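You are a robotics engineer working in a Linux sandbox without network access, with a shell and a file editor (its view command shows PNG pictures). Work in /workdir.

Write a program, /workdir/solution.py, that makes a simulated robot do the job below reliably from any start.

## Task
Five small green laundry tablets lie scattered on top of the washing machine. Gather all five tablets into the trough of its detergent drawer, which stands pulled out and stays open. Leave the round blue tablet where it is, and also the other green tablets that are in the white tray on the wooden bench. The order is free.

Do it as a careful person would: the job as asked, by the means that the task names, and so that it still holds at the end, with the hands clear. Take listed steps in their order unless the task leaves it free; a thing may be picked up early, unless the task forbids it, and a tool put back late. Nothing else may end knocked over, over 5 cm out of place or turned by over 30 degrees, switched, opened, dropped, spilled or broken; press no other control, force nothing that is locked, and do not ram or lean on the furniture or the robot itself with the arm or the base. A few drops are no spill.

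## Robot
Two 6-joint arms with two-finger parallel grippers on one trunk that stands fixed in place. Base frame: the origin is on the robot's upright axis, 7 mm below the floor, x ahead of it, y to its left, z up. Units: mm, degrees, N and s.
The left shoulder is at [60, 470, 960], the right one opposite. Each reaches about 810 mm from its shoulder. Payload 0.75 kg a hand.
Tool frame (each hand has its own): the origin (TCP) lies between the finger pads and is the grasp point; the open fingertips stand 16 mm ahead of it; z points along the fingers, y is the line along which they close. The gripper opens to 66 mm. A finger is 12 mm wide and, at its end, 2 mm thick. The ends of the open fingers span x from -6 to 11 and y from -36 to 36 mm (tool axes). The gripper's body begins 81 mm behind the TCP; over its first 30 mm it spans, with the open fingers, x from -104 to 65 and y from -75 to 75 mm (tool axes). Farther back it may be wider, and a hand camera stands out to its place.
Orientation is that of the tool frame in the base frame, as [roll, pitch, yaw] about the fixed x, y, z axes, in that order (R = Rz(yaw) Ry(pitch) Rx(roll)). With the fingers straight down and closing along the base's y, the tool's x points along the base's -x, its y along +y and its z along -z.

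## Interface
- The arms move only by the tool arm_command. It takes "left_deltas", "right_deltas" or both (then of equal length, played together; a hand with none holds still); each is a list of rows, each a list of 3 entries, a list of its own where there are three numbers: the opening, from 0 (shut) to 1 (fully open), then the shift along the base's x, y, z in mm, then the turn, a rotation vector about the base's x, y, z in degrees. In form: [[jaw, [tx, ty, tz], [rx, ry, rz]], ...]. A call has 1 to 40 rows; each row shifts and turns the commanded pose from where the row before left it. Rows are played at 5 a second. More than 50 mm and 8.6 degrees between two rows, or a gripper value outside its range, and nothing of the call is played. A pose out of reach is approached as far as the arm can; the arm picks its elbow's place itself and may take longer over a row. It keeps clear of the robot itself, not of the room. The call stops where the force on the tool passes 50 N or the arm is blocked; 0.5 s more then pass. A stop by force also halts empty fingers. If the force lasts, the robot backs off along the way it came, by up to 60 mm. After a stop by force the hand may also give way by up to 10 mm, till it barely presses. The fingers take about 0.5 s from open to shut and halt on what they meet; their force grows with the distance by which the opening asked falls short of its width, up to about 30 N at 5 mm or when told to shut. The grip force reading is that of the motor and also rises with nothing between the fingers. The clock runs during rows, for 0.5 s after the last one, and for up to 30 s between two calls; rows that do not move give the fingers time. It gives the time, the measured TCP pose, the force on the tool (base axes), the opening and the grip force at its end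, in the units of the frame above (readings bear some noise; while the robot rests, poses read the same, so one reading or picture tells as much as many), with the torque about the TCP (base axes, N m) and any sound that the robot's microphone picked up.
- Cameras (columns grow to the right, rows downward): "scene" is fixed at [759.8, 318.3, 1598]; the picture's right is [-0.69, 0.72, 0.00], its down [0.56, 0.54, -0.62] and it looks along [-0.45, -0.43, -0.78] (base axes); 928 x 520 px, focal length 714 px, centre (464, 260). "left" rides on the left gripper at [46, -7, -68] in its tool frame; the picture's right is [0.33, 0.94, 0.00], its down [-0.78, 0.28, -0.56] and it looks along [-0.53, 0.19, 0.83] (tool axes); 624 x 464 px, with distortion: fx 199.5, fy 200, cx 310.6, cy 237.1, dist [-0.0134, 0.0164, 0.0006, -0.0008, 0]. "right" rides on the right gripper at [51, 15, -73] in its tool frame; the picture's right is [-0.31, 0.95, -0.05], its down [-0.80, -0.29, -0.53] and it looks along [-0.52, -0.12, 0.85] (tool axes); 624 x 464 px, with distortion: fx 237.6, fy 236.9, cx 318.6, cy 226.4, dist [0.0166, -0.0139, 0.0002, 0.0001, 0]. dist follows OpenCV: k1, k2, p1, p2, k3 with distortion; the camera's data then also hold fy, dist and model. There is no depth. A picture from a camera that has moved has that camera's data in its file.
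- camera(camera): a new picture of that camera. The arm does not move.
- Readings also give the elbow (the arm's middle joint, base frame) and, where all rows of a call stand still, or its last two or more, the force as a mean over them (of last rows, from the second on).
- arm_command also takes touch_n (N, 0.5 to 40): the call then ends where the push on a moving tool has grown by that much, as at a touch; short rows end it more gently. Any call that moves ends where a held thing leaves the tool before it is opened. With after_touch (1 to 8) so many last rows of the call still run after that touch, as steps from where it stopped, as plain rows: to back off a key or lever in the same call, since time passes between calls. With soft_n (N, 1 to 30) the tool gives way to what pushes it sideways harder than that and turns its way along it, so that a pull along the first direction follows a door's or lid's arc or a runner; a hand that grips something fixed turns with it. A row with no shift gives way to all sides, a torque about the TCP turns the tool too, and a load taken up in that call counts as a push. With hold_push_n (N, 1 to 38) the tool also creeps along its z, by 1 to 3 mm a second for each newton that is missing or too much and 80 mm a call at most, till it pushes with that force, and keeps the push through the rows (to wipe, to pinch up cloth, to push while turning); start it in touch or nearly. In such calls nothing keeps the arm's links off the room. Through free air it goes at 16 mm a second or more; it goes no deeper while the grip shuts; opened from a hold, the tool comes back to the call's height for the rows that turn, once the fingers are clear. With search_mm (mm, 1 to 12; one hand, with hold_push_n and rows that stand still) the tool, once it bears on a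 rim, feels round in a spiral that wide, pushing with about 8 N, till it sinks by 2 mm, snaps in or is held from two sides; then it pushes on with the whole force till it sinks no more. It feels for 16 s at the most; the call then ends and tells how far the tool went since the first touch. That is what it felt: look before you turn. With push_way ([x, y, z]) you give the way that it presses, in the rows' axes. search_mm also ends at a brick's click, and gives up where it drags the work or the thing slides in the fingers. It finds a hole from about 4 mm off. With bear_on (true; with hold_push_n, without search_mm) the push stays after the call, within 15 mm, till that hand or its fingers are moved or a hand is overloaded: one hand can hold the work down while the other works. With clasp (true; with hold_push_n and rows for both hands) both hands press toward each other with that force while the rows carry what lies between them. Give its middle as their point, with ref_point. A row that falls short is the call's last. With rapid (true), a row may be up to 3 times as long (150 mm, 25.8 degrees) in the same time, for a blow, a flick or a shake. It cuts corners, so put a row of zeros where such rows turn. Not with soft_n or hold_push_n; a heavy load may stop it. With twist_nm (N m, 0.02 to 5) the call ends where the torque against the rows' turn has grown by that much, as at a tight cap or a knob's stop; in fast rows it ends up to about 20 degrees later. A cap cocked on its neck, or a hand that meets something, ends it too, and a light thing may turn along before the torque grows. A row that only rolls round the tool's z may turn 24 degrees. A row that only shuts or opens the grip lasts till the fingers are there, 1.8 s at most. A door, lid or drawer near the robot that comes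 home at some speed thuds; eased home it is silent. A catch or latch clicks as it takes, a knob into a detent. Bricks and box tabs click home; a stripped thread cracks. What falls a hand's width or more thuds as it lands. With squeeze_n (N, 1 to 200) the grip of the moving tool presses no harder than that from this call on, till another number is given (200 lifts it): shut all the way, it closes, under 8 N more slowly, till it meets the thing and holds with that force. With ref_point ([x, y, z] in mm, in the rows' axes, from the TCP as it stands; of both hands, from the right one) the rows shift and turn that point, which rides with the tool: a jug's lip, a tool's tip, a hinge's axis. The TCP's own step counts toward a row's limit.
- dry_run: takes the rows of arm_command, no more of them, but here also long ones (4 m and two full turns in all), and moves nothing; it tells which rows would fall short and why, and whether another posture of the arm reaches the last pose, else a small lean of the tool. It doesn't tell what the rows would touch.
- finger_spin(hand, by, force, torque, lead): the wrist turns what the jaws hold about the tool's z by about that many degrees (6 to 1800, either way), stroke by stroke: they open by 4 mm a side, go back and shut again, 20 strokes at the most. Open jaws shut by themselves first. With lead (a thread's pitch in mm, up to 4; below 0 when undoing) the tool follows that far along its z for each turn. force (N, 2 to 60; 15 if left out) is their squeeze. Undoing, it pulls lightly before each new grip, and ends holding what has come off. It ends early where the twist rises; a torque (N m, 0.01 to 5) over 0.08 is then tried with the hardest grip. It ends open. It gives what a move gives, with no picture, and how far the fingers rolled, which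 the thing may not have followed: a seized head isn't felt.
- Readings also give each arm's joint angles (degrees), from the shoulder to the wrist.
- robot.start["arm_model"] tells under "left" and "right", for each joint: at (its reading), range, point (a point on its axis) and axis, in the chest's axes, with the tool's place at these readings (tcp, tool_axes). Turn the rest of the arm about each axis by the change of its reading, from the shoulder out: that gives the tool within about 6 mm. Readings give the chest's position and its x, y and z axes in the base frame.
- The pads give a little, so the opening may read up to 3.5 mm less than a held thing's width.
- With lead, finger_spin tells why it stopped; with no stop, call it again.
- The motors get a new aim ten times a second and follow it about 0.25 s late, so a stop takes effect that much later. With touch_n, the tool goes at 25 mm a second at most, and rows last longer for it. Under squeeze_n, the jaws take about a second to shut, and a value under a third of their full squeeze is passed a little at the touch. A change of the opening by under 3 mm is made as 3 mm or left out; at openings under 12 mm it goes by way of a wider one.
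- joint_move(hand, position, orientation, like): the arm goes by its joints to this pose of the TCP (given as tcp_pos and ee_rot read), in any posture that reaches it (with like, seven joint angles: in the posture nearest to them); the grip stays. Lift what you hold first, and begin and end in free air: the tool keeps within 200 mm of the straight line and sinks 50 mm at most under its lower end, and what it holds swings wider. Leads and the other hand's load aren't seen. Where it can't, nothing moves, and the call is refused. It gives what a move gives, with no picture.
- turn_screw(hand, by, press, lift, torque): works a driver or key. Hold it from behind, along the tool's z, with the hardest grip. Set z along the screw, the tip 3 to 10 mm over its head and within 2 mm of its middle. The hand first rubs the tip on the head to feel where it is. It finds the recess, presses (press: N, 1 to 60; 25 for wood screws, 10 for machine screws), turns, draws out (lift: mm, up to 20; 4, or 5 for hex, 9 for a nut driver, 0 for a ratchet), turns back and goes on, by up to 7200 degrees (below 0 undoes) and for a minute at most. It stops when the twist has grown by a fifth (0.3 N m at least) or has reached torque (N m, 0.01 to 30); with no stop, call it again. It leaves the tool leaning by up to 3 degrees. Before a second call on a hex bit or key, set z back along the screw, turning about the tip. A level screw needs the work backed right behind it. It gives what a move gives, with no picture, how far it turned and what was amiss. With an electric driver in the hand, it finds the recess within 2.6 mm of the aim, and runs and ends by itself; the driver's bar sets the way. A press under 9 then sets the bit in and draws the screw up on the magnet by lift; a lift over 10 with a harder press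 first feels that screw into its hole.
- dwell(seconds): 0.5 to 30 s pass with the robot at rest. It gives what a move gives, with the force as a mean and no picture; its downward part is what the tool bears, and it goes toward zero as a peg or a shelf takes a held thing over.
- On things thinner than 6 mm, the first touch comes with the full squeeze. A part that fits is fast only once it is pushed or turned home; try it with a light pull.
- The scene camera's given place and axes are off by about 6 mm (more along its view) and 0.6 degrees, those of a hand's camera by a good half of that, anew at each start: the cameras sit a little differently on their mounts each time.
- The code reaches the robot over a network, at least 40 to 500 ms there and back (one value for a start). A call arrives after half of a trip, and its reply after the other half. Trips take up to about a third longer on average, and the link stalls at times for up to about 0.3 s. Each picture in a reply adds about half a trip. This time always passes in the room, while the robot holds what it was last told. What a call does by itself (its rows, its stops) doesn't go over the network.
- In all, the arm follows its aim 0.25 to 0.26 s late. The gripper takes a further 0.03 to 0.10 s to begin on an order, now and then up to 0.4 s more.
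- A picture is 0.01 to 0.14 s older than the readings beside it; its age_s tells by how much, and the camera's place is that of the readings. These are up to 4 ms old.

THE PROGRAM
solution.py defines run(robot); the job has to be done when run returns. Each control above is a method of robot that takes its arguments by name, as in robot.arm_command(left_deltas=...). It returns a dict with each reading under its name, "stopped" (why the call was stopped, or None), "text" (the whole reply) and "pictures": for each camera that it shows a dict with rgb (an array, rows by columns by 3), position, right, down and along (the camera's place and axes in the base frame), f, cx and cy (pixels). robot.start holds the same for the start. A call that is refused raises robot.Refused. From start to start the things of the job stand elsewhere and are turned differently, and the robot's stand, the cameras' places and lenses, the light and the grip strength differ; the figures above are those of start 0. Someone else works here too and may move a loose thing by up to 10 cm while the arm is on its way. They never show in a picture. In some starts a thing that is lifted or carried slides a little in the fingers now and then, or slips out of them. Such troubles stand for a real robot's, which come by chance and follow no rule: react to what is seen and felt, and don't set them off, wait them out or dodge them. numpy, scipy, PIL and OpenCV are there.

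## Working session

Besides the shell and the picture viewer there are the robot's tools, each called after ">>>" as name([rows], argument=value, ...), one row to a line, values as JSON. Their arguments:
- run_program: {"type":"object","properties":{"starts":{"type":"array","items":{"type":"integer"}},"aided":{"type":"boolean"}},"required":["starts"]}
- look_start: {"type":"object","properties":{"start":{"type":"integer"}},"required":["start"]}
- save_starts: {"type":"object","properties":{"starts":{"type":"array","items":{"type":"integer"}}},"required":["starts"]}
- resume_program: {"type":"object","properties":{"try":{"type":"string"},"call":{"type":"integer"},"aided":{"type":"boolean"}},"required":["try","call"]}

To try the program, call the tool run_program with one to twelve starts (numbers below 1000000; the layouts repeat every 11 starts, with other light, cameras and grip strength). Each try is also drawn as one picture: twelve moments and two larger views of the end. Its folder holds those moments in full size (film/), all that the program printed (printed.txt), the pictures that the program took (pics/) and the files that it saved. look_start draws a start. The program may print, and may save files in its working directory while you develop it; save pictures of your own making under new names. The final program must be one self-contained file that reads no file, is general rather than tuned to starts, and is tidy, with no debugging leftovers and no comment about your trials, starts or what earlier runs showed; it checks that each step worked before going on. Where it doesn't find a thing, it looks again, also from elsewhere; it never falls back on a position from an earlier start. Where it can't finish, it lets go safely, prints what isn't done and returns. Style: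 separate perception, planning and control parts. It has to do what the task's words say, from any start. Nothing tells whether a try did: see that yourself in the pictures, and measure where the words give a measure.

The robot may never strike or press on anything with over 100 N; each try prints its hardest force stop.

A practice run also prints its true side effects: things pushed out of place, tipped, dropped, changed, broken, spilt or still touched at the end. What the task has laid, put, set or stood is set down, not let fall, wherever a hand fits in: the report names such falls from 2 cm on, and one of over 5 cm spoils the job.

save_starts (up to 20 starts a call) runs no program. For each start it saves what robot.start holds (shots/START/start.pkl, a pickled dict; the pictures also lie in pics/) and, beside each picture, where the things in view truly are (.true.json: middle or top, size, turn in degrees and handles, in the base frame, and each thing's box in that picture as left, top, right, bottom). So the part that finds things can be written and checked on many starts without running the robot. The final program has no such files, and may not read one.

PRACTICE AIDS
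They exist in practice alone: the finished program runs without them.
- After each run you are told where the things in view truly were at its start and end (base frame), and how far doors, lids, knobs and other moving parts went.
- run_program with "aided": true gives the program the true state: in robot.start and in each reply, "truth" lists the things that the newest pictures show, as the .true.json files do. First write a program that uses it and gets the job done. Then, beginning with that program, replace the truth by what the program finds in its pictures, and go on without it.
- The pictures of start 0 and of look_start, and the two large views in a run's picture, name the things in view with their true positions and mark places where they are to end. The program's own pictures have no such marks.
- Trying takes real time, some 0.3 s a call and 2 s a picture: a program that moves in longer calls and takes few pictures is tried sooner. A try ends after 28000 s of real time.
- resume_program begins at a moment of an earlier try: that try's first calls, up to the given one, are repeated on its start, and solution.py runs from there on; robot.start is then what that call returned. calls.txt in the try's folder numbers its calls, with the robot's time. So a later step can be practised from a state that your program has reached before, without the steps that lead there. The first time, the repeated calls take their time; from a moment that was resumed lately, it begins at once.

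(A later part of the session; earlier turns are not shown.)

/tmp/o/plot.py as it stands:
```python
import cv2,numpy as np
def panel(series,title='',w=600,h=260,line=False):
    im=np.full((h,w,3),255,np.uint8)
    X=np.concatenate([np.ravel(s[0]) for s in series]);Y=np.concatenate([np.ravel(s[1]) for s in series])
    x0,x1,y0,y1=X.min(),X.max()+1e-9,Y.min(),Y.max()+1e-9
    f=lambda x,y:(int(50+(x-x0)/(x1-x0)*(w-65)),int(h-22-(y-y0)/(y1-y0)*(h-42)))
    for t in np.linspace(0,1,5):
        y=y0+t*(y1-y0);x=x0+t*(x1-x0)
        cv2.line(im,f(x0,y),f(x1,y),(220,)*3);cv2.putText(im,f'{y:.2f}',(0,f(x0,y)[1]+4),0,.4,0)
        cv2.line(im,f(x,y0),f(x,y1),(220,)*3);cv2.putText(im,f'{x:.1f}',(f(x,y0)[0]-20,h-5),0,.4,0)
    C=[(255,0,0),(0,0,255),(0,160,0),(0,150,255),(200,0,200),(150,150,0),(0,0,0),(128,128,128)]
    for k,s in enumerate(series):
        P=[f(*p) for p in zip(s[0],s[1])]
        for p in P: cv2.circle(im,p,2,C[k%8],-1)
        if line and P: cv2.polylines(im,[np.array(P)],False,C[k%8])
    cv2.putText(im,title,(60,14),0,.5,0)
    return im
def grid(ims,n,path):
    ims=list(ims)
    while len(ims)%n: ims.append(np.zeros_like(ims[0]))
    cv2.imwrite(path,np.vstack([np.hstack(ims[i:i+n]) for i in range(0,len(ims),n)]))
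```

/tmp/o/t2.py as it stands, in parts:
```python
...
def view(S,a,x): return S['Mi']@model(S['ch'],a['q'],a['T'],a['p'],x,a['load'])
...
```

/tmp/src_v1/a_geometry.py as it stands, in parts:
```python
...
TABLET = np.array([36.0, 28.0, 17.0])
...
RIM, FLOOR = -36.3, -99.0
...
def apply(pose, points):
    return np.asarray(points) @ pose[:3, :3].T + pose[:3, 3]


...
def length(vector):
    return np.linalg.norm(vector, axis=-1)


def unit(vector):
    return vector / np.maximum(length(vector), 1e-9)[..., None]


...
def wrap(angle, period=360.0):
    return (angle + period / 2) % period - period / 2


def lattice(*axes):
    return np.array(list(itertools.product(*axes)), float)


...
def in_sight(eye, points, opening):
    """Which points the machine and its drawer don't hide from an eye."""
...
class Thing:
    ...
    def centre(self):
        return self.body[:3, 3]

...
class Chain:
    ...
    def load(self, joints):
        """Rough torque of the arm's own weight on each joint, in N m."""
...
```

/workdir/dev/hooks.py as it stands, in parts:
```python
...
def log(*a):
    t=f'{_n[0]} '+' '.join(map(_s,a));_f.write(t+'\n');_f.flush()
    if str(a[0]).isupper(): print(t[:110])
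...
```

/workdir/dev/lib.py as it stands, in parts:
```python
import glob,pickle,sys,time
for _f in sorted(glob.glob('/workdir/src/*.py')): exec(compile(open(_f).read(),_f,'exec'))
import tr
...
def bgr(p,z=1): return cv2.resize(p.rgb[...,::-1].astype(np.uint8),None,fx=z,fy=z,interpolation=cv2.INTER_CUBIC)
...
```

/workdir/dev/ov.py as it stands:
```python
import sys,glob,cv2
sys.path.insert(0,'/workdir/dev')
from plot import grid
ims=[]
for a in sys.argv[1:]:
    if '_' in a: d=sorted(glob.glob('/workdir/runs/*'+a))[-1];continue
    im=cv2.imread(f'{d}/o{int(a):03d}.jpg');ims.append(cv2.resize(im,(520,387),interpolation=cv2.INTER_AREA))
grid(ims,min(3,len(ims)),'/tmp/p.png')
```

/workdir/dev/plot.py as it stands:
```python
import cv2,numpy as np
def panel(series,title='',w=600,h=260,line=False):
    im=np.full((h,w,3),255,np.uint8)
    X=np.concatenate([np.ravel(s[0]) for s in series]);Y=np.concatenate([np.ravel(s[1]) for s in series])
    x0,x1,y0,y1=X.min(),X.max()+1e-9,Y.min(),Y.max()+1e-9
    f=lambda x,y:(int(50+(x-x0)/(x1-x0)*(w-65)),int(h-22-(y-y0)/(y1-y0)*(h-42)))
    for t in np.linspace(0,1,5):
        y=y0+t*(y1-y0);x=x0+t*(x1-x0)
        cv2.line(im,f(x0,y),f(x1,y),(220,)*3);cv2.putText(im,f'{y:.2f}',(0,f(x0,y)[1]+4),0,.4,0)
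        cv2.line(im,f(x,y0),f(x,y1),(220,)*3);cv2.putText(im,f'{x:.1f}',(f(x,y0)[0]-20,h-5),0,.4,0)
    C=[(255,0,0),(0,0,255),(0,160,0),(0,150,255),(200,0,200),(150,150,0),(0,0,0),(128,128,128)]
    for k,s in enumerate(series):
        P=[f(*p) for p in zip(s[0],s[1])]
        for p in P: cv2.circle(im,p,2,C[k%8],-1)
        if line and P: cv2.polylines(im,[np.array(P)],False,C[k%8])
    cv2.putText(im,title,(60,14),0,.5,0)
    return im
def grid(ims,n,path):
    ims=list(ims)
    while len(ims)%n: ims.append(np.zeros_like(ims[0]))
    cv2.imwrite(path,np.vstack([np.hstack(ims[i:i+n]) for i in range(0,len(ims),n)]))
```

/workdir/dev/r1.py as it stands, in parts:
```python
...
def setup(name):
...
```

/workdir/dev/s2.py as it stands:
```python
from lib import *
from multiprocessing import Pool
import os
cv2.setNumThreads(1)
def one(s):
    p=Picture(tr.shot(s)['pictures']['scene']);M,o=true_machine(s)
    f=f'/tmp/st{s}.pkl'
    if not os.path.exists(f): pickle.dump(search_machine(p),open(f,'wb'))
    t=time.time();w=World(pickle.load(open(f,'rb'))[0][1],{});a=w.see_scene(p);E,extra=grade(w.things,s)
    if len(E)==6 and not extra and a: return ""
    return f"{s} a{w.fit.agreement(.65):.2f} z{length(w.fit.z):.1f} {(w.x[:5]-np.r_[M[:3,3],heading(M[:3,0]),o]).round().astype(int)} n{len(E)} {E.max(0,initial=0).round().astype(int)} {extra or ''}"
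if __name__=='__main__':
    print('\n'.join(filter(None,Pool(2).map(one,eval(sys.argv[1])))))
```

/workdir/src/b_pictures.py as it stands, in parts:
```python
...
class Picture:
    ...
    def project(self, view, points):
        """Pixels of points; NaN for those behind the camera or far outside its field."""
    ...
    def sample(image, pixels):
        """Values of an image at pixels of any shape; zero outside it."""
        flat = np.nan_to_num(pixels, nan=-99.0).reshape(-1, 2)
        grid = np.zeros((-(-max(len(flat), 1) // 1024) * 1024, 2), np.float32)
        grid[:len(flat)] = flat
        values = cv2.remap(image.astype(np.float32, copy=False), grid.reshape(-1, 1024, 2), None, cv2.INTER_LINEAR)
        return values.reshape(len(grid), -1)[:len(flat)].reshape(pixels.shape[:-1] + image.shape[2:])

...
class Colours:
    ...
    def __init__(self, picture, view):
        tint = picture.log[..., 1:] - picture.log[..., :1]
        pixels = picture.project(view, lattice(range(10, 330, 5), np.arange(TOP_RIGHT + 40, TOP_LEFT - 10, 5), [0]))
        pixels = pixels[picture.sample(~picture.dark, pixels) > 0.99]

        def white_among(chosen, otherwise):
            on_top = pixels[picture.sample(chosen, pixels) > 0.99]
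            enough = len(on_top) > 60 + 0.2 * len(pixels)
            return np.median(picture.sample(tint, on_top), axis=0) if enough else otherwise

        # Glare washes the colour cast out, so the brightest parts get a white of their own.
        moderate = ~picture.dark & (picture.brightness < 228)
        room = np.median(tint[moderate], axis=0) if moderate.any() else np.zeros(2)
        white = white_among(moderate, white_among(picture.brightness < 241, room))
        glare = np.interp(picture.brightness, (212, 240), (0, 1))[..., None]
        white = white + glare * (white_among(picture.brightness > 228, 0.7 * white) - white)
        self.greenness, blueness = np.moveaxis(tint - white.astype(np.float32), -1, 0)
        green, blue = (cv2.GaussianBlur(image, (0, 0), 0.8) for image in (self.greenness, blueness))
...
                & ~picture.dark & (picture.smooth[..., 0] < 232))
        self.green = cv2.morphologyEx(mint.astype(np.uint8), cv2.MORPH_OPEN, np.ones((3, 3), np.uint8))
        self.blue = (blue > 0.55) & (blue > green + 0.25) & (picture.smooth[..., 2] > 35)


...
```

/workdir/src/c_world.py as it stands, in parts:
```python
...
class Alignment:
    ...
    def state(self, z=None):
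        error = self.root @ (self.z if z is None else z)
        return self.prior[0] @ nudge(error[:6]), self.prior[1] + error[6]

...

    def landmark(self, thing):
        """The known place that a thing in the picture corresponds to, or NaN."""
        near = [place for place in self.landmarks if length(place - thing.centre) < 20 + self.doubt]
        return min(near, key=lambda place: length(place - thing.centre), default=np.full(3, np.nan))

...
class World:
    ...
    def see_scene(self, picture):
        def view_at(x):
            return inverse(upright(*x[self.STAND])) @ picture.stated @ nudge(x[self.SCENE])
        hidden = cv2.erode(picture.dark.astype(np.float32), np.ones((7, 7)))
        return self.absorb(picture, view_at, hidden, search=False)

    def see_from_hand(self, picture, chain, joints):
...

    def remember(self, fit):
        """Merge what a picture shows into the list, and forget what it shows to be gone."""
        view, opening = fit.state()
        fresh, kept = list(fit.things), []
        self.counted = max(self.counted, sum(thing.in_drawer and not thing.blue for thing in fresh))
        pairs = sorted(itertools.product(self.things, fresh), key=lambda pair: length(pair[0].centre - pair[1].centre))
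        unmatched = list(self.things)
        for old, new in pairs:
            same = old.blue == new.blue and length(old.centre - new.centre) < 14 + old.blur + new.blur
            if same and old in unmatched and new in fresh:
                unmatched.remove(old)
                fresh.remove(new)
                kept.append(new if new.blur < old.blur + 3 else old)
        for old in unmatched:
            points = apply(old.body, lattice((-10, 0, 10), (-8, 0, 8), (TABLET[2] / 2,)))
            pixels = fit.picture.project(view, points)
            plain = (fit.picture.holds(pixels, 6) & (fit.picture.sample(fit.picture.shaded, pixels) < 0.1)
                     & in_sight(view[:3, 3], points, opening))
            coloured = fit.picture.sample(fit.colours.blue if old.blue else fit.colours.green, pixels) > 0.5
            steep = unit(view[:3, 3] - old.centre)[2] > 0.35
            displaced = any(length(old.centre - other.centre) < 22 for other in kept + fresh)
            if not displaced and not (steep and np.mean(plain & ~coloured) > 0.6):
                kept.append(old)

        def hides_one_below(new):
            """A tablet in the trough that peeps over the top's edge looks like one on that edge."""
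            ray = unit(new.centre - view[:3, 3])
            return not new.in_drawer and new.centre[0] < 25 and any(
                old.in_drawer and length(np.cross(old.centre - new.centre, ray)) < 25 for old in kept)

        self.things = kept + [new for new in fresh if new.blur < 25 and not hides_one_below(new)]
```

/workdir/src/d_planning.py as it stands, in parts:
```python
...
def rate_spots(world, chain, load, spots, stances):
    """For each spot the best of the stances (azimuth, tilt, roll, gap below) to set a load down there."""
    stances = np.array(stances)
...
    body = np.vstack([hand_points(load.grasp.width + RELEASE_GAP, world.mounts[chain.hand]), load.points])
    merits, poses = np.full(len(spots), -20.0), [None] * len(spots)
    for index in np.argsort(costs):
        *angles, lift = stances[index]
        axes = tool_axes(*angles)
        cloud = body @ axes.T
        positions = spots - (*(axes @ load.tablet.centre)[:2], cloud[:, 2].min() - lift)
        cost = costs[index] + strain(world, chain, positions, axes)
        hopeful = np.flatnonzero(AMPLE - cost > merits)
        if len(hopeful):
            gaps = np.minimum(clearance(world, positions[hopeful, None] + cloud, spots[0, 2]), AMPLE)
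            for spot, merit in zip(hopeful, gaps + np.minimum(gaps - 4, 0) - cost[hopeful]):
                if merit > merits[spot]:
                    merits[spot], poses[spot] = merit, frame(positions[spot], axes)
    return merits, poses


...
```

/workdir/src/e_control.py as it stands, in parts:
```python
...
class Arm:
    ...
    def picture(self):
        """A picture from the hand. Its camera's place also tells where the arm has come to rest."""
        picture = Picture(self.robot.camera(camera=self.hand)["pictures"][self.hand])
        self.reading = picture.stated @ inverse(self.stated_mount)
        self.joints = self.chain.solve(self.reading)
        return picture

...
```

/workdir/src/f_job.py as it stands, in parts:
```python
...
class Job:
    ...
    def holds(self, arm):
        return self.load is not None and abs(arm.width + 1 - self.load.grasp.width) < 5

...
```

>>> run_program(starts=[100,103,107,109,7,104])

```text
start 100: the program ran to its end; ended at 454 s after 177 calls; force stops 0; side effects: none; picture: runs/011_start100/film.png
truly, at the start (base frame, mm): laundry tablet middle [485.0, 150.0, 877.0], turned -45.0 degrees; inside of the detergent drawer top [328.0, 94.0, 770.0], turned -95.0 degrees; laundry tablet middle [529.0, 51.0, 877.0], turned -58.0 degrees; laundry tablet middle [493.0, -59.0, 877.0], turned 171.0 degrees; laundry tablet middle [506.0, -197.0, 877.0], turned -82.0 degrees; laundry tablet middle [614.0, -133.0, 877.0], turned 54.0 degrees; washing machine programme dial middle [388.0, -94.0, 809.0], turned to 0.0 degrees (shut 0.0, open 250.0); detergent drawer middle [324.0, 95.0, 798.0], slid to 195.7 (shut 0.0, open 200.0); washing machine start button middle [371.0, -368.0, 796.0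], slid to -0.0 (shut 0.0, open 3.0); laundry tablet middle [409.0, -521.0, 919.0], turned -95.0 degrees; sponge middle [280.0, -549.0, 923.0]; cistern tablet middle [632.0, 82.0, 877.0], turned -95.0 degrees; laundry tablet middle [405.0, -566.0, 919.0], turned -86.0 degrees; pod tray middle [430.0, -568.0, 924.0], turned -95.0 degrees; laundry tablet middle [455.0, -571.0, 919.0], turned -59.0 degrees; cistern tablet middle [588.0, -493.0, 915.0], turned -95.0 degrees
truly, at the end (base frame, mm): laundry tablet middle [321.0, 50.0, 778.0], turned -96.0 degrees; inside of the detergent drawer top [328.0, 94.0, 770.0], turned -95.0 degrees; laundry tablet middle [278.0, 76.0, 778.0], turned 175.0 degrees; laundry tablet middle [368.0, 67.0, 778.0], turned -6.0 degrees; laundry tablet middle [326.0, 67.0, 795.0], turned -6.0 degrees; laundry tablet middle [379.0, 136.0, 778.0], turned 85.0 degrees; sponge middle [280.0, -549.0, 923.0]; laundry tablet middle [409.0, -521.0, 919.0], turned -95.0 degrees; laundry tablet middle [459.0, -526.0, 919.0], turned -68.0 degrees; pod tray middle [430.0, -568.0, 924.0], turned -95.0 degrees; laundry tablet middle [401.0, -611.0, 919.0], turned -77.0 degrees; laundry tablet middle [455.0, -571.0, 919.0], turned -59.0 degrees; washing machine start button middle [371.0, -368.0, 796.0], slid to -0.0 (shut 0.0, open 3.0); nail brush middle [302.0, -715.0, 923.0], turned -22.0 degrees; dryer water tank middle [371.0, -583.0, 811.0], turned -95.0 degrees; cistern tablet middle [588.0, -493.0, 915.0], turned -95.0 degrees
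truly, parts that move: washing machine programme dial turns from 0 (shut) to 250 (open) degrees: 0 at the start, 0 to 0 on the way, 0 at the end; detergent drawer slides from 0 (shut) to 200 (open) mm: 195.7 at the start, 195.5 to 195.7 on the way, 195.5 at the end; washing machine start button slides from 0 (shut) to 3 (open) mm: -0 at the start, -0 to -0 on the way, -0 at the end; washing machine door turns from 0 (shut) to 130 (open) degrees: 0 at the start, 0 to 0 on the way, 0 at the end; soap dispenser battery cover turns from 0 (shut) to 115 (open) degrees: -0 at the start, -0 to -0 on the way, -0 at the end
Not done: 4 tablets were seen in the drawer, 0 couldn't be taken from the top and 1 weren't found.
177 END F34 real 565

start 103: the program ran to its end; ended at 439 s after 189 calls; force stops 0; side effects: none; picture: runs/011_start103/film.png
truly, at the start (base frame, mm): laundry tablet middle [565.0, 65.0, 876.0], turned -158.0 degrees; inside of the detergent drawer top [341.0, 160.0, 769.0], turned -92.0 degrees; laundry tablet middle [610.0, -59.0, 876.0], turned 151.0 degrees; laundry tablet middle [608.0, -173.0, 876.0], turned -35.0 degrees; laundry tablet middle [608.0, -118.0, 876.0], turned 16.0 degrees; laundry tablet middle [497.0, -78.0, 876.0], turned -127.0 degrees; washing machine programme dial middle [401.0, -24.0, 808.0], turned to 0.0 degrees (shut 0.0, open 250.0); washing machine start button middle [398.0, -299.0, 795.0], slid to -0.0 (shut 0.0, open 3.0); laundry tablet middle [445.0, -450.0, 918.0], turned -92.0 degrees; cistern tablet middle [631.0, 33.0, 876.0], turned -92.0 degrees; detergent drawer middle [336.0, 161.0, 797.0], slid to 187.0 (shut 0.0, open 200.0); laundry tablet middle [443.0, -495.0,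 918.0], turned -83.0 degrees; sponge middle [338.0, -521.0, 921.0]; pod tray middle [468.0, -496.0, 923.0], turned -92.0 degrees; laundry tablet middle [441.0, -540.0, 918.0], turned -74.0 degrees
truly, at the end (base frame, mm): laundry tablet middle [301.0, 170.0, 777.0], turned 88.0 degrees; inside of the detergent drawer top [343.0, 160.0, 769.0], turned -92.0 degrees; laundry tablet middle [390.0, 181.0, 777.0], turned 178.0 degrees; laundry tablet middle [386.0, 138.0, 777.0], turned -2.0 degrees; laundry tablet middle [342.0, 154.0, 777.0], turned -3.0 degrees; laundry tablet middle [346.0, 205.0, 777.0], turned 88.0 degrees; sponge middle [338.0, -521.0, 921.0]; laundry tablet middle [445.0, -450.0, 918.0], turned -92.0 degrees; laundry tablet middle [443.0, -495.0, 918.0], turned -83.0 degrees; laundry tablet middle [441.0, -540.0, 918.0], turned -74.0 degrees; pod tray middle [468.0, -496.0, 923.0], turned -92.0 degrees; laundry tablet middle [495.0, -452.0, 918.0], turned -65.0 degrees; laundry tablet middle [493.0, -497.0, 918.0], turned -56.0 degrees; laundry tablet middle [491.0, -542.0, 918.0], turned -47.0 degrees; nail brush middle [314.0, -675.0, 922.0], turned -39.0 degrees; dryer water tank middle [410.0, -513.0, 810.0], turned -92.0 degrees
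truly, parts that move: washing machine programme dial turns from 0 (shut) to 250 (open) degrees: 0 at the start, 0 to 0 on the way, 0 at the end; washing machine start button slides from 0 (shut) to 3 (open) mm: -0 at the start, -0 to -0 on the way, -0 at the end; detergent drawer slides from 0 (shut) to 200 (open) mm: 187 at the start, 185.2 to 187 on the way, 185.2 at the end; washing machine door turns from 0 (shut) to 130 (open) degrees: 0 at the start, 0 to 0 on the way, 0 at the end; washing machine drum turns from 0 (shut) to 360 (open) degrees: 0 at the start, 0 to 0 on the way, 0 at the end
A step didn't work: the fingers didn't close on the tablet
Done: all five tablets lie in the detergent drawer.
189 END F34 real 558

start 107: the program ran to its end; ended at 383 s after 164 calls; force stops 0; side effects: none; picture: runs/011_start107/film.png
truly, at the start (base frame, mm): laundry tablet middle [462.0, 104.0, 870.0], turned -36.0 degrees; inside of the detergent drawer top [340.0, 111.0, 763.0], turned -84.0 degrees; laundry tablet middle [563.0, 84.0, 870.0], turned -54.0 degrees; laundry tablet middle [597.0, -193.0, 870.0], turned -14.0 degrees; laundry tablet middle [636.0, -88.0, 870.0], turned 165.0 degrees; laundry tablet middle [655.0, -169.0, 870.0], turned -6.0 degrees; detergent drawer middle [335.0, 111.0, 791.0], slid to 171.5 (shut 0.0, open 200.0); washing machine programme dial middle [412.0, -64.0, 802.0], turned to 0.0 degrees (shut 0.0, open 250.0); cistern tablet middle [627.0, 57.0, 870.0], turned -84.0 degrees; washing machine start button middle [451.0, -335.0, 789.0], slid to -0.0 (shut 0.0, open 3.0); laundry tablet middle [520.0, -478.0, 912.0], turned -84.0 degrees; laundry tablet middle [570.0, -472.0, 912.0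], turned -57.0 degrees
truly, at the end (base frame, mm): laundry tablet middle [305.0, 152.0, 771.0], turned -84.0 degrees; inside of the detergent drawer top [343.0, 111.0, 763.0], turned -84.0 degrees; laundry tablet middle [301.0, 82.0, 771.0], turned -178.0 degrees; laundry tablet middle [394.0, 91.0, 771.0], turned -174.0 degrees; laundry tablet middle [343.0, 88.0, 771.0], turned 6.0 degrees; laundry tablet middle [377.0, 137.0, 771.0], turned -173.0 degrees; sponge middle [406.0, -552.0, 916.0]; laundry tablet middle [520.0, -478.0, 912.0], turned -84.0 degrees; laundry tablet middle [525.0, -523.0, 912.0], turned -75.0 degrees; pod tray middle [550.0, -520.0, 917.0], turned -84.0 degrees; laundry tablet middle [530.0, -567.0, 912.0], turned -66.0 degrees; laundry tablet middle [570.0, -472.0, 912.0], turned -57.0 degrees; laundry tablet middle [575.0, -517.0, 912.0], turned -48.0 degrees; washing machine start button middle [451.0, -335.0, 789.0], slid to -0.0 (shut 0.0, open 3.0); laundry tablet middle [579.0, -562.0, 912.0], turned -39.0 degrees; dryer water tank middle [495.0, -546.0, 804.0], turned -84.0 degrees
truly, parts that move: detergent drawer slides from 0 (shut) to 200 (open) mm: 171.5 at the start, 168.1 to 171.5 on the way, 168.1 at the end; washing machine programme dial turns from 0 (shut) to 250 (open) degrees: 0 at the start, 0 to 0 on the way, 0 at the end; washing machine start button slides from 0 (shut) to 3 (open) mm: -0 at the start, -0 to -0 on the way, -0 at the end
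Done: all five tablets lie in the detergent drawer.
164 END F40 real 513

start 109: the program ran to its end; ended at 382 s after 149 calls; force stops 0; side effects: none; picture: runs/011_start109/film.png
truly, at the start (base frame, mm): laundry tablet middle [512.0, 48.0, 871.0], turned -27.0 degrees; inside of the detergent drawer top [334.0, 199.0, 764.0], turned -85.0 degrees; laundry tablet middle [564.0, 207.0, 871.0], turned -18.0 degrees; laundry tablet middle [509.0, -97.0, 871.0], turned 78.0 degrees; laundry tablet middle [590.0, -83.0, 871.0], turned -39.0 degrees; laundry tablet middle [624.0, 43.0, 871.0], turned -147.0 degrees; washing machine programme dial middle [414.0, 24.0, 804.0], turned to 0.0 degrees (shut 0.0, open 250.0); washing machine start button middle [449.0, -248.0, 790.0], slid to -0.0 (shut 0.0, open 3.0); detergent drawer middle [330.0, 199.0, 792.0], slid to 182.1 (shut 0.0, open 200.0); laundry tablet middle [515.0, -392.0, 913.0], turned -85.0 degrees; sponge middle [391.0, -463.0, 917.0]; laundry tablet middle [565.0, -387.0, 913.0], turned -58.0 degrees; laundry tablet middle [519.0, -437.0, 913.0], turned -76.0 degrees; pod tray middle [544.0, -434.0, 918.0], turned -85.0 degrees; laundry tablet middle [569.0, -432.0, 913.0], turned -49.0 degrees; laundry tablet middle [523.0, -481.0, 913.0], turned -67.0 degrees
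truly, at the end (base frame, mm): laundry tablet middle [292.0, 170.0, 772.0], turned -175.0 degrees; inside of the detergent drawer top [334.0, 199.0, 764.0], turned -85.0 degrees; laundry tablet middle [339.0, 154.0, 772.0], turned -85.0 degrees; laundry tablet middle [333.0, 199.0, 772.0], turned 125.0 degrees; laundry tablet middle [337.0, 244.0, 772.0], turned -85.0 degrees; laundry tablet middle [380.0, 180.0, 772.0], turned 6.0 degrees; sponge middle [391.0, -463.0, 917.0]; laundry tablet middle [515.0, -392.0, 913.0], turned -85.0 degrees; laundry tablet middle [519.0, -437.0, 913.0], turned -76.0 degrees; laundry tablet middle [523.0, -481.0, 913.0], turned -67.0 degrees; nail brush middle [441.0, -614.0, 917.0], turned 39.0 degrees; pod tray middle [544.0, -434.0, 918.0], turned -85.0 degrees; laundry tablet middle [565.0, -387.0, 913.0], turned -58.0 degrees; laundry tablet middle [569.0, -432.0, 913.0], turned -49.0 degrees; laundry tablet middle [573.0, -477.0, 913.0], turned -40.0 degrees; dryer water tank middle [489.0, -460.0, 805.0], turned -85.0 degrees
truly, parts that move: washing machine programme dial turns from 0 (shut) to 250 (open) degrees: 0 at the start, 0 to 0 on the way, 0 at the end; washing machine start button slides from 0 (shut) to 3 (open) mm: -0 at the start, -0 to -0 on the way, -0 at the end; detergent drawer slides from 0 (shut) to 200 (open) mm: 182.1 at the start, 182.1 to 182.1 on the way, 182.1 at the end; washing machine door turns from 0 (shut) to 130 (open) degrees: 0 at the start, 0 to 0 on the way, 0 at the end
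Done: all five tablets lie in the detergent drawer.
149 END F34 real 485

start 7: the program ran to its end; ended at 311 s after 122 calls; force stops 0; side effects: none; picture: runs/011_start7/film.png
truly, at the start (base frame, mm): laundry tablet middle [518.0, 39.0, 879.0], turned 125.0 degrees; inside of the detergent drawer top [319.0, -45.0, 772.0], turned -86.0 degrees; laundry tablet middle [554.0, -56.0, 879.0], turned -136.0 degrees; laundry tablet middle [566.0, -281.0, 879.0], turned -34.0 degrees; laundry tablet middle [594.0, -352.0, 879.0], turned -66.0 degrees; laundry tablet middle [641.0, -243.0, 879.0], turned 122.0 degrees; washing machine programme dial middle [372.0, -224.0, 811.0], turned to 0.0 degrees (shut 0.0, open 250.0); detergent drawer middle [315.0, -45.0, 800.0], slid to 160.5 (shut 0.0, open 200.0); cistern tablet middle [593.0, -127.0, 879.0], turned -86.0 degrees; basin pop-up stopper middle [705.0, 606.0, 776.0], slid to 10.0 (shut 0.0, open 10.0); washing machine start button middle [398.0, -497.0, 798.0], slid to -0.0 (shut 0.0, open 3.0)
truly, at the end (base frame, mm): laundry tablet middle [279.0, -71.0, 780.0], turned -86.0 degrees; inside of the detergent drawer top [319.0, -45.0, 772.0], turned -86.0 degrees; laundry tablet middle [281.0, -11.0, 780.0], turned -27.0 degrees; laundry tablet middle [334.0, -2.0, 780.0], turned 3.0 degrees; laundry tablet middle [351.0, -58.0, 780.0], turned 4.0 degrees; laundry tablet middle [313.0, -69.0, 780.0], turned 94.0 degrees; laundry tablet middle [460.0, -642.0, 921.0], turned -86.0 degrees; washing machine start button middle [398.0, -497.0, 798.0], slid to -0.0 (shut 0.0, open 3.0); laundry tablet middle [510.0, -639.0, 921.0], turned -59.0 degrees; sponge middle [340.0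, -732.0, 925.0]; laundry tablet middle [463.0, -687.0, 921.0], turned -77.0 degrees; washing machine programme dial middle [372.0, -224.0, 811.0], turned to 0.0 degrees (shut 0.0, open 250.0); pod tray middle [488.0, -686.0, 926.0], turned -86.0 degrees; laundry tablet middle [513.0, -684.0, 921.0], turned -50.0 degrees; laundry tablet middle [466.0, -732.0, 921.0], turned -68.0 degrees; cistern tablet middle [632.0, -586.0, 917.0], turned -86.0 degrees
truly, parts that move: washing machine programme dial turns from 0 (shut) to 250 (open) degrees: 0 at the start, 0 to 0 on the way, 0 at the end; detergent drawer slides from 0 (shut) to 200 (open) mm: 160.5 at the start, 160.5 to 160.5 on the way, 160.5 at the end; basin pop-up stopper slides from 0 (shut) to 10 (open) mm: 10 at the start, 10 to 10 on the way, 10 at the end; washing machine start button slides from 0 (shut) to 3 (open) mm: -0 at the start, -0 to -0 on the way, -0 at the end; washing machine door turns from 0 (shut) to 130 (open) degrees: 0 at the start, 0 to 0 on the way, 0 at the end
A step didn't work: stopped in row 19 (right hand): the held thing left the tool; the commanded pose is now the measured one
A step didn't work: stopped in row 12 (right hand): the held thing left the tool; the commanded pose is now the measured one
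Done: all five tablets lie in the detergent drawer.
122 END F32 real 432

start 104: the program ran to its end; ended at 483 s after 187 calls; force stops 0; side effects: none; picture: runs/011_start104/film.png
truly, at the start (base frame, mm): laundry tablet middle [568.0, 142.0, 877.0], turned 170.0 degrees; inside of the detergent drawer top [350.0, 128.0, 770.0], turned -90.0 degrees; laundry tablet middle [553.0, -52.0, 877.0], turned 32.0 degrees; laundry tablet middle [505.0, -120.0, 877.0], turned -149.0 degrees; laundry tablet middle [463.0, -210.0, 877.0], turned -169.0 degrees; laundry tablet middle [595.0, -182.0, 877.0], turned 103.0 degrees; washing machine programme dial middle [390.0, -54.0, 809.0], turned to 0.0 degrees (shut 0.0, open 250.0); washing machine start button middle [397.0, -329.0, 796.0], slid to -0.0 (shut 0.0, open 3.0); laundry tablet middle [449.0, -478.0, 919.0], turned -90.0 degrees; laundry tablet middle [499.0, -478.0, 919.0], turned -63.0 degrees; cistern tablet middle [616.0, -43.0, 877.0], turned -90.0 degrees; laundry tablet middle [448.0, -523.0, 919.0], turned -81.0 degrees; sponge middle [350.0, -558.0, 922.0]; detergent drawer middle [346.0, 128.0, 798.0], slid to 159.3 (shut 0.0, open 200.0); pod tray middle [473.0, -523.0, 924.0], turned -90.0 degrees; laundry tablet middle [498.0, -523.0, 919.0], turned -54.0 degrees
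truly, at the end (base frame, mm): laundry tablet middle [305.0, 151.0, 778.0], turned 0.0 degrees; inside of the detergent drawer top [350.0, 128.0, 770.0], turned -90.0 degrees; laundry tablet middle [320.0, 107.0, 778.0], turned 0.0 degrees; laundry tablet middle [365.0, 94.0, 778.0], turned 0.0 degrees; laundry tablet middle [343.0, 151.0, 778.0], turned 0.0 degrees; laundry tablet middle [386.0, 151.0, 778.0], turned -179.0 degrees; sponge middle [350.0, -558.0, 922.0]; laundry tablet middle [449.0, -478.0, 919.0], turned -90.0 degrees; laundry tablet middle [448.0, -523.0, 919.0], turned -81.0 degrees; pod tray middle [473.0, -523.0, 924.0], turned -90.0 degrees; laundry tablet middle [499.0, -478.0, 919.0], turned -63.0 degrees; laundry tablet middle [448.0, -568.0, 919.0], turned -72.0 degrees; laundry tablet middle [498.0, -523.0, 919.0], turned -54.0 degrees; laundry tablet middle [498.0, -568.0, 919.0], turned -45.0 degrees; nail brush middle [350.0, -694.0, 923.0], turned 5.0 degrees; washing machine start button middle [397.0, -329.0, 796.0], slid to -0.0 (shut 0.0, open 3.0)
truly, parts that move: washing machine programme dial turns from 0 (shut) to 250 (open) degrees: 0 at the start, 0 to 0 on the way, 0 at the end; washing machine start button slides from 0 (shut) to 3 (open) mm: -0 at the start, -0 to -0 on the way, -0 at the end; detergent drawer slides from 0 (shut) to 200 (open) mm: 159.3 at the start, 159.3 to 159.3 on the way, 159.3 at the end
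174 BADLOOK left a0.50 z0.4 o159 n4 D(-116,24) D(-101,-21) D(-78,23) D(-56,-34) T(44,-36) B(192,-170)
Done: all five tablets lie in the detergent drawer.
187 END F33 real 605
```

```bash
cd /workdir && grep -v -e miss -e scene -e slid -e width runs/011_start100/log.txt | grep -v 'right' | sed 's/ T(.*//; s/ B(.*//' | cut -c1-120 | sed -n '4,40p'; echo; grep -B9 -A6 Miss runs/011_start103/log.txt | cut -c1-130
```

```text
13 look left a0.61 z0.6 o199 n0
13 grasp left (45,69,20.0 a-39 t0 r0) m 8.9 w 28.0
16 look left a0.43 z0.4 o199 n0
16   at (45,70,20.2 a-39 t0 r-0) foot [2.3 -0 20.2]
19 down left (-110,-47,-79.0 a-90 t0 r0)
21   at (-110,-46,-79.0 a-90 t-0 r-0)
25 look left a0.63 z0.7 o199 n1 D(-110,-44)
28 look left a0.80 z1.4 o200 n1 D(-110,-44)
28 grasp left (96,-22,22.1 a-53 t20 r0) m 6.8 w 28.0
31 look left a0.64 z1.1 o200 n1 D(-110,-44)
31   at (95,-22,22.8 a-53 t20 r-0) foot [6.5 1.1 21.9]
34 down left (-152,-23,-79.7 a-180 t20 r0)
37   at (-153,-22,-79.6 a-180 t20 r-0)
41 look left a0.62 z1.6 o199 n1 D(-158,-23) D(-110,-44)
55   at (70,-139,22.5 a3 t15 r-0) foot [5.5 0 21.8]
60   at (42,21,25.3 a60 t45 r-0)
69 look left a0.72 z0.7 o198 n1 D(-154,-30) D(-110,-44)
69 grasp left (53,30,20.0 a-118 t0 r0) m 8.1 w 28.0
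75 look left a0.68 z0.7 o198 n1 D(-154,-30) D(-110,-44)
75   at (53,28,23.8 a-118 t0 r1) foot [3.6 -1.8 23.7]
78 down left (-61,-23,-73.8 a0 t0 r0)
81   at (-61,-23,-73.6 a0 t-0 r0)
85 look left a0.70 z0.8 o198 n2 D(-154,-30) Df3(-110,-41) D(-64,-24)
94   at (197,-202,21.2 a53 t25 r-0) foot [6.1 -0.2 20.5]
99   at (41,21,23.3 a60 t45 r0)
108 look left a0.74 z0.5 o198 n2 D(-64,-24)
108 grasp left (45,28,20.0 a-112 t0 r0) m 8.2 w 28.0
111 look left a0.69 z0.4 o198 n2 D(-64,-24)
111   at (44,28,20.4 a-112 t0 r0) foot [3.6 0.6 20.4]
114 down left (-66,41,-76.4 a-90 t0 r12)
116   at (-65,42,-76.4 a-90 t-0 r12)
120 look left a0.48 z1.7 o198 n3 D(-151,-31) D(-65,-25) D(-61,45)
128   at (97,-272,19.7 a104 t0 r-0) foot [2 -1 19.7]
133   at (43,22,25.7 a60 t45 r0)
142 look left a0.74 z0.4 o198 n3 D(-151,-31) D(-65,-25) D(-61,47)
142 grasp left (47,30,20.0 a-121 t0 r0) m 8.1 w 28.0
145 look left a0.63 z1.0 o198 n3 D(-151,-31) D(-65,-25) D(-64,46)

106    miss left [-1.8 -0.9 0.7] [4 -3 1 -1 1 3] [-1 -1 -1 1 1 -1]
108    miss right [-2 -0.9 2.1] [-1 -10 17 5 -6 -4] [-1 1 -1 1 1 0.1]
109 look right a0.72 z1.3 o187 n3 D(-140,8) D(-97,45) D(-52,23) T(181,-268) T(182,-322) B(199,-118)
109 grasp right (181,-275,21.2 a90 t50 r0) m -1.7 w 36.0
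110    miss right [0.7 -0.7 1.6] [-1 -1 -1 2 1 2] [-0.7 1 -0.4 1 -1 -1]
111    miss right [-0.2 0.2 -0.1] [-0 0 1 2 0 -2] [0.5 1 1 1 -1 -1]
112 look right a0.65 z1.9 o187 n3 D(-140,8) D(-97,45) D(-52,23) T(181,-268) T(183,-323) B(199,-118)
112   at (181,-275,20.1 a90 t50 r-0) foot [11.2 -0.1 17.8]
113   width 41.8
114 Miss the fingers didn't close on the tablet
115    miss right [-1 1 2.8] [0 -2 -1 3 3 4] [0 -1 -1 -1 1 1]
118 look right a0.72 z0.5 o187 n3 D(-140,8) D(-97,45) D(-52,23) T(182,-268) T(183,-323) B(199,-118)
119 look scene a0.85 z0.2 o187 n3 D(-140,8) D(-97,45) D(-52,23) T(182,-268) T(183,-323) B(199,-118)
120    miss right [-0.6 0 -0.6] [-0 -2 5 2 -3 -0] [1 1 -1 -1 1 1]
121 look right a0.72 z0.2 o187 n3 D(-140,8) D(-97,45) D(-52,23) T(181,-268) T(183,-323) B(199,-118)
121 grasp right (182,-324,22.1 a58 t20 r0) m 5.8 w 36.0
```

```bash
cd /workdir && python dev/ov.py 011_start100 41 85 108 120 011_start103 112 011_start104 174; grep scene runs/011_start100/log.txt | sed 's/ T(.*//; s/ B(.*//'
```

```text
3 look scene a0.83 z0.8 o200 n0
11 look scene a0.83 z0.3 o199 n0
26 look scene a0.83 z0.3 o199 n1 D(-110,-44)
42 look scene a0.85 z0.2 o199 n1 D(-110,-44)
65 look scene a0.81 z0.3 o198 n1 D(-154,-30) D(-110,-44)
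86 look scene a0.83 z0.2 o198 n2 Df3(-110,-41) D(-64,-24)
104 look scene a0.82 z0.2 o198 n2 D(-64,-24)
121 look scene a0.86 z0.2 o198 n3 D(-151,-31) D(-65,-25) D(-61,45)
138 look scene a0.82 z0.2 o197 n3 D(-151,-31) D(-65,-25) D(-61,45)
156 look scene a0.84 z0.2 o198 n4 D(-103,-26) D(-63,-24) D(-59,46)
```

View /tmp/p.png

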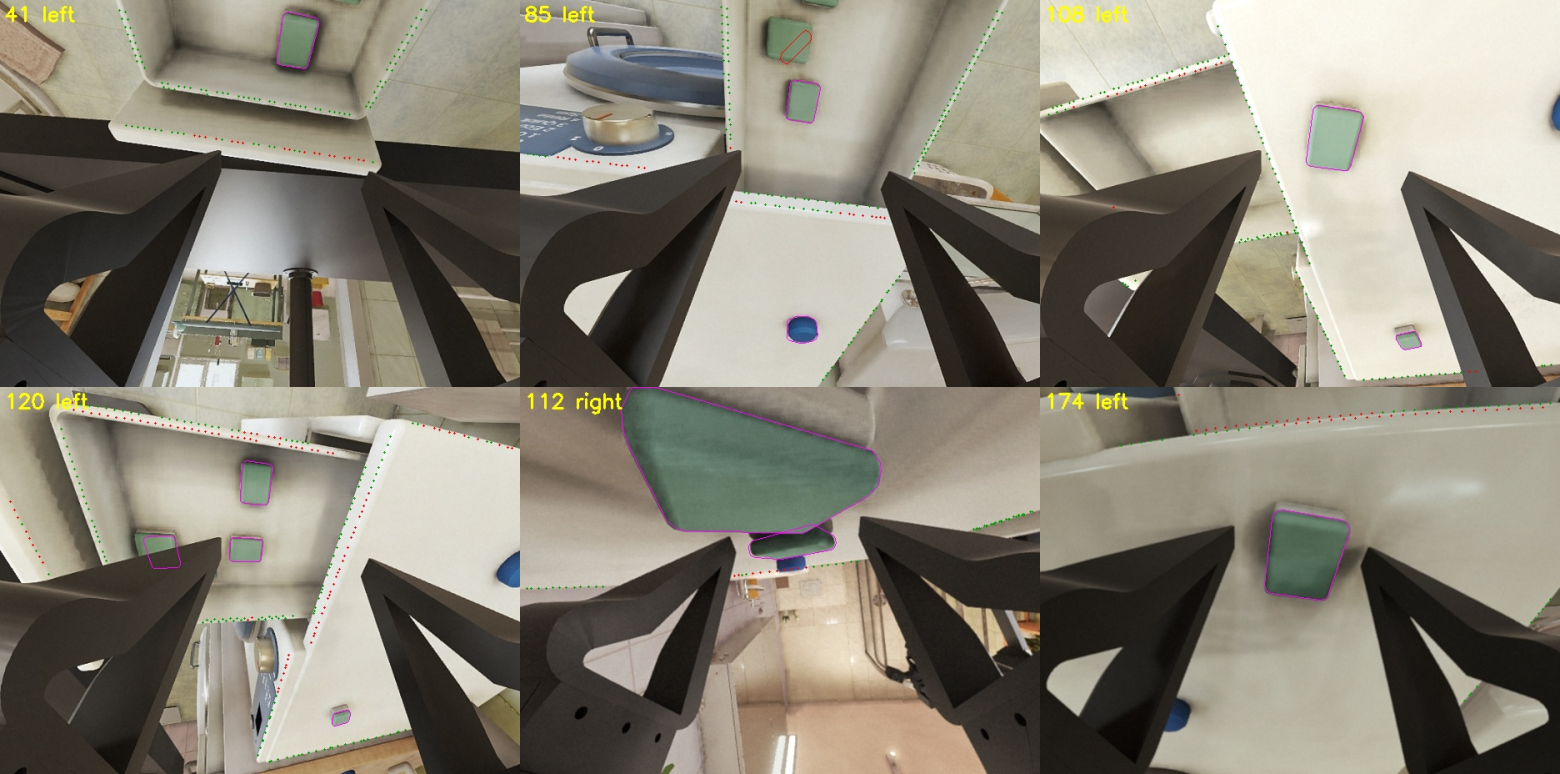

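```bash
cd /workdir && for s in 103 107; do echo == $s; awk '/ down left/{p=1} p{print} / look /{p=0}' runs/011_start$s/log.txt | sed 's/^[0-9]* *miss [a-z]* //; s/\] \[.*$/]/; s/ [TB](.*//; s/^[0-9]* *at .*//; s/look left a.... z...//' | tr '\n' ' ' | sed 's/[0-9]* down/\n&/g'; echo; done; python - <<'E'
import cv2,numpy as np,pickle
a=[cv2.imread('runs/011_start100/o%03d.jpg'%k)[100:400,300:650] for k in (42,86,104)]
cv2.imwrite('/tmp/p.png',cv2.resize(np.hstack(a),None,fx=1.4,fy=1.4))
E
```

```text
== 103

19 down left (-138,8,-77.6 a-180 t30 r0) [-1.9 1.1 -1.5] [0 -0.8 1] [-0.6 -0.1 -0.2]  [-1.4 0.9 0.7] 27  o187 n1 D(-141,8) 
61 down left (-98,42,-81.1 a-90 t0 r0) [-0.9 -0 0] [-0.3 -0.6 -0]  [-0.4 0.2 0.4] 68  o187 n2 D(-140,8) D(-97,45) 
98 down left (-49,23,-77.2 a0 t0 r0) [0.1 1.1 0.3] [-0.1 1.2 0.6]  [0.6 -0.6 2.9] 104  o187 n3 D(-140,8) D(-97,45) D(-52,23) 
147 down left (-52,-23,-79.6 a0 t0 r0) [1.3 -0.6 -0.9] [-0.3 1.4 -0.3]  [0.6 0.4 0.3] 153  o187 n4 D(-140,8) D(-97,45) D(-54,-20) D(-52,23) 
181 down left (-96,-8,-81.7 a0 t0 r0) [-1.3 1.3 1.1] [-0.5 1.3 -0.5]  [-0.7 0.8 1.9] 187  o188 n5 D(-137,8) D(-96,-7) D(-95,45) D(-52,-21) D(-49,23) 
== 107

23 down left (-110,44,-78.9 a-90 t-0 r-12) [0.1 -1.4 0.8] [-1.6 0.7 -0.1]  [-0.3 -0.2 1.3] 29  o170 n1 D(-113,46) 
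38 down left (-125,-23,-78.9 a-180 t20 r0) [-2.1 1.5 -0.3] [-0.5 -0.3 -1] [-1.3 0.8 0.9]  [-0.4 0.1 1] 46  o170 n2 D(-126,-25) D(-116,44) 
81 down left (-79,-22,-79.9 a0 t0 r0) [-1.2 2.2 0.1] [-1 1.4 -2.1] [1 -0.5 3.8] [-0.8 0.9 -1.7]  [-0 -0.4 -1.4] 90  o169 n3 D(-126,-25) D(-113,46) D(-84,-23) 
118 down left (-34,-22,-74.9 a0 t10 r0) [2.3 0.2 -0.6] [3.4 -2.5 7.2]  [0.3 -0.4 1.5] 125  o169 n3 D(-126,-25) D(-112,46) D(-83,-23) D(-32,-27) 
153 down left (-40,23,-79.2 a0 t0 r0) [0.9 1.4 -0.8] [-1 0.3 0.1]  [1.7 -1.5 0.1] 160  o169 n4 D(-128,-25) D(-113,45) D(-83,-23) D(-44,22) D(-32,-27) 
```

View /tmp/p.png

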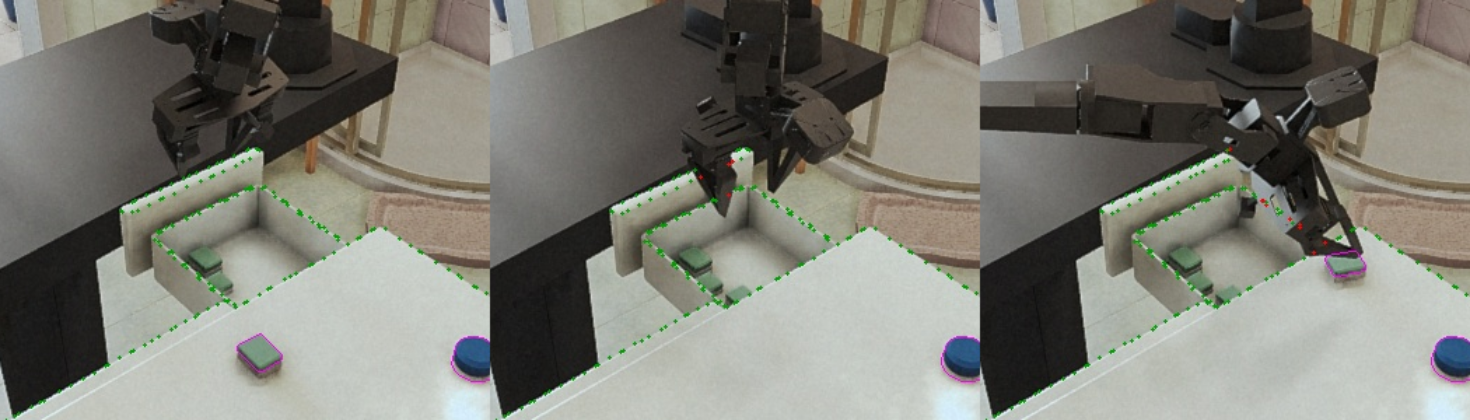

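```bash
cd /workdir/dev && export OMP_NUM_THREADS=1 && cat > c3.py <<'E'
from r1 import *
np.set_printoptions(precision=2)
s,w,ch,L=setup('011_start100');ims=[]
for n,c,p,q in L:
    w.see_scene(p) if c=='scene' else w.see_from_hand(p,ch[c],q)
    if n in (42,85,120):
        v,o=w.fit.state();tint=p.log[...,1:]-p.log[...,:1];print(n,'darklimit',.36*np.percentile(p.brightness,85))
        for nm,P in (('top',(60,-30,0)),('floor',(-100,20,FLOOR)),('wall',(-120,81,-70)),('wall',(-181,-20,-70)),('tab',(-110,-42,FLOOR+17)),('tab',(-154,-23,FLOOR+17))):
            px=p.project(v,np.array(P)+lattice((-3,0,3),(-3,0,3),[0]));print('  ',nm,np.median(p.sample(tint,px),0),np.median(p.sample(p.brightness,px)))
        im=bgr(p);im[w.fit.colours.green>0,2]=255;ims.append(im[:400,150:650])
    if n>120: break
cv2.imwrite('/tmp/p.png',np.hstack(ims))
E
python c3.py
```

```text
42 darklimit 71.866264
   top [ 0.02 -0.01] 201.48164
   floor [ 0.03 -0.01] 192.20659
   wall [-0.01 -0.13] 138.33731
   wall [ 0.01 -0.09] 143.94238
   tab [ 0.24 -0.02] 132.39075
   tab [ 0.25 -0.02] 129.33136
85 darklimit 75.22108
   top [-0.01 -0.07] 208.88046
   floor [-0.01 -0.07] 200.38728
   wall [-0.05 -0.18] 145.41678
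   wall [0. 0.] 0.0
   tab [ 0.18 -0.07] 140.45988
   tab [0. 0.] 0.0
120 darklimit 79.44313
   top [-0.04 -0.14] 51.741642
   floor [-0.01 -0.07] 214.73705
   wall [-0.02 -0.09] 218.89246
   wall [-0.   -0.12] 168.23077
   tab [-0.09 -0.23] 69.92871
   tab [ 0.19 -0.07] 145.14978
```

View /tmp/p.png

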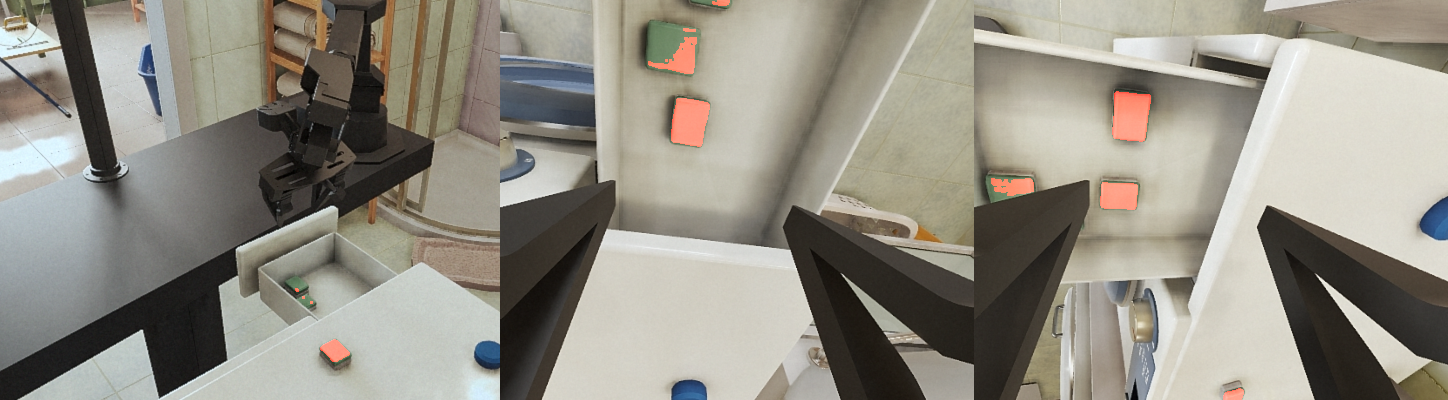

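```bash
cd /workdir && cat > dev/ed.py <<'E'
def sub(f,a,b):
    t=open(f).read();assert t.count(a)==1,(f,a,t.count(a));open(f,'w').write(t.replace(a,b))
def cut(f,a,b,new):
    t=open(f).read();i=t.index(a);j=t.index(b,i) if b else len(t);open(f,'w').write(t[:i]+new+t[j:])
A,B,C,D,E,F=['/workdir/src/'+n+'.py' for n in ('a_geometry','b_pictures','c_world','d_planning','e_control','f_job')]
E
cd dev; python - <<'E'
from ed import *
sub(B,'''        mint = ((green > 0.08) & (blue > 0.1 * green - 0.02) & (blue < 1.2 * green)''','''        mint = ((green > 0.08) & (blue > np.maximum(0.06 - 0.9 * green, -0.15)) & (blue < 1.2 * green)''')
cut(C,'    def remember(self, fit):',None,'''    def remember(self, fit):
        """Merge what a picture shows into the list, and forget what it shows to be gone."""
        eye = fit.state()[0][:3, 3]
        fresh, unmatched, kept = list(fit.things), list(self.things), []
        self.counted = max(self.counted, sum(thing.in_drawer and not thing.blue for thing in fresh))
        pairs = sorted(itertools.product(unmatched, fresh), key=lambda pair: length(pair[0].centre - pair[1].centre))
        for old, new in pairs:
            same = old.blue == new.blue and length(old.centre - new.centre) < 14 + old.blur + new.blur
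            if same and old in unmatched and new in fresh:
                unmatched.remove(old)
                fresh.remove(new)
                kept.append(new if new.blur < old.blur + 3 else old)
        for old in unmatched:
            displaced = any(length(old.centre - other.centre) < 22 for other in kept + fresh)
            if not displaced and not fit.lacks(old):
                kept.append(old)

        def hides_one_below(new):
            """A tablet in the trough that peeps over the top's edge looks like one on that edge."""
            ray = unit(new.centre - eye)
            return not new.in_drawer and new.centre[0] < 25 and any(
                old.in_drawer and length(np.cross(old.centre - new.centre, ray)) < 25 for old in kept)

        self.things = kept + [new for new in fresh if new.blur < 25 and not hides_one_below(new)]
''')
sub(C,'''    def landmark(self, thing):
''','''    def lacks(self, thing):
        """Whether the picture plainly shows the place of a thing to be empty."""
        picture, (view, opening) = self.picture, self.state()
        points = apply(thing.body, lattice((-10, 0, 10), (-8, 0, 8), (TABLET[2] / 2,)))
        pixels, ray = picture.project(view, points), view[:3, 3] - thing.centre
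        plain = (picture.holds(pixels, 6) & (picture.sample(picture.shaded, pixels) < 0.1)
                 & in_sight(view[:3, 3], points, opening))
        coloured = picture.sample(self.colours.blue if thing.blue else self.colours.green, pixels) > 0.5
        near_enough = length(ray) < 300 or not thing.in_drawer
        return near_enough and unit(ray)[2] > 0.35 and np.mean(plain & ~coloured) > 0.6

    def landmark(self, thing):
''')
sub(D,'''    costs = np.abs(stances - (0, load.grasp.tilt, 0, 0)) @ (0, 0.08, 0.14, 0.4) + 0.02 * np.abs(wrap(stances[:, 0], 90))
''','''    azimuth, slant, roll, gap = np.abs(stances - (0, load.grasp.tilt, 0, 0)).T
    costs = 0.02 * np.abs(wrap(azimuth, 90)) + 0.08 * slant + 0.2 * np.maximum(slant - 25, 0) + 0.14 * roll + 0.4 * gap
''')
E
export OMP_NUM_THREADS=1; python s2.py "range(60)" | cut -c1-150; grep -h slid ../runs/011*/log.txt | sed 's/.*slid//' | tr -d '[]' | python -c "
import sys,numpy as np
A=np.loadtxt(sys.stdin);print(np.percentile(A,(0,10,50,90,100),axis=0).round(1))"
```

```text
40 a0.76 z0.9 [-1  7 -4  1 -4] n5 [ 3  3 12] 
46 a0.86 z0.5 [-15  -4   1  -1   3] n5 [3 2 9] 
51 a0.82 z0.9 [-16  -1  -8   0   2] n6 [ 3  2 10] [([337, -339, 8], 0, 0, 6)]
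57 a0.86 z1.0 [5 9 0 0 1] n5 [2 1 3] 
[[-5.3  0.  -2.8  0.  -2.1  0. ]
 [-3.3  0.  -1.8  0.  -1.6  0. ]
 [-1.1  0.  -0.8  0.  -0.5  0. ]
 [ 0.6  0.   0.3  0.   0.9  0. ]
 [ 6.6  0.   2.6  0.   2.1  0. ]]
```

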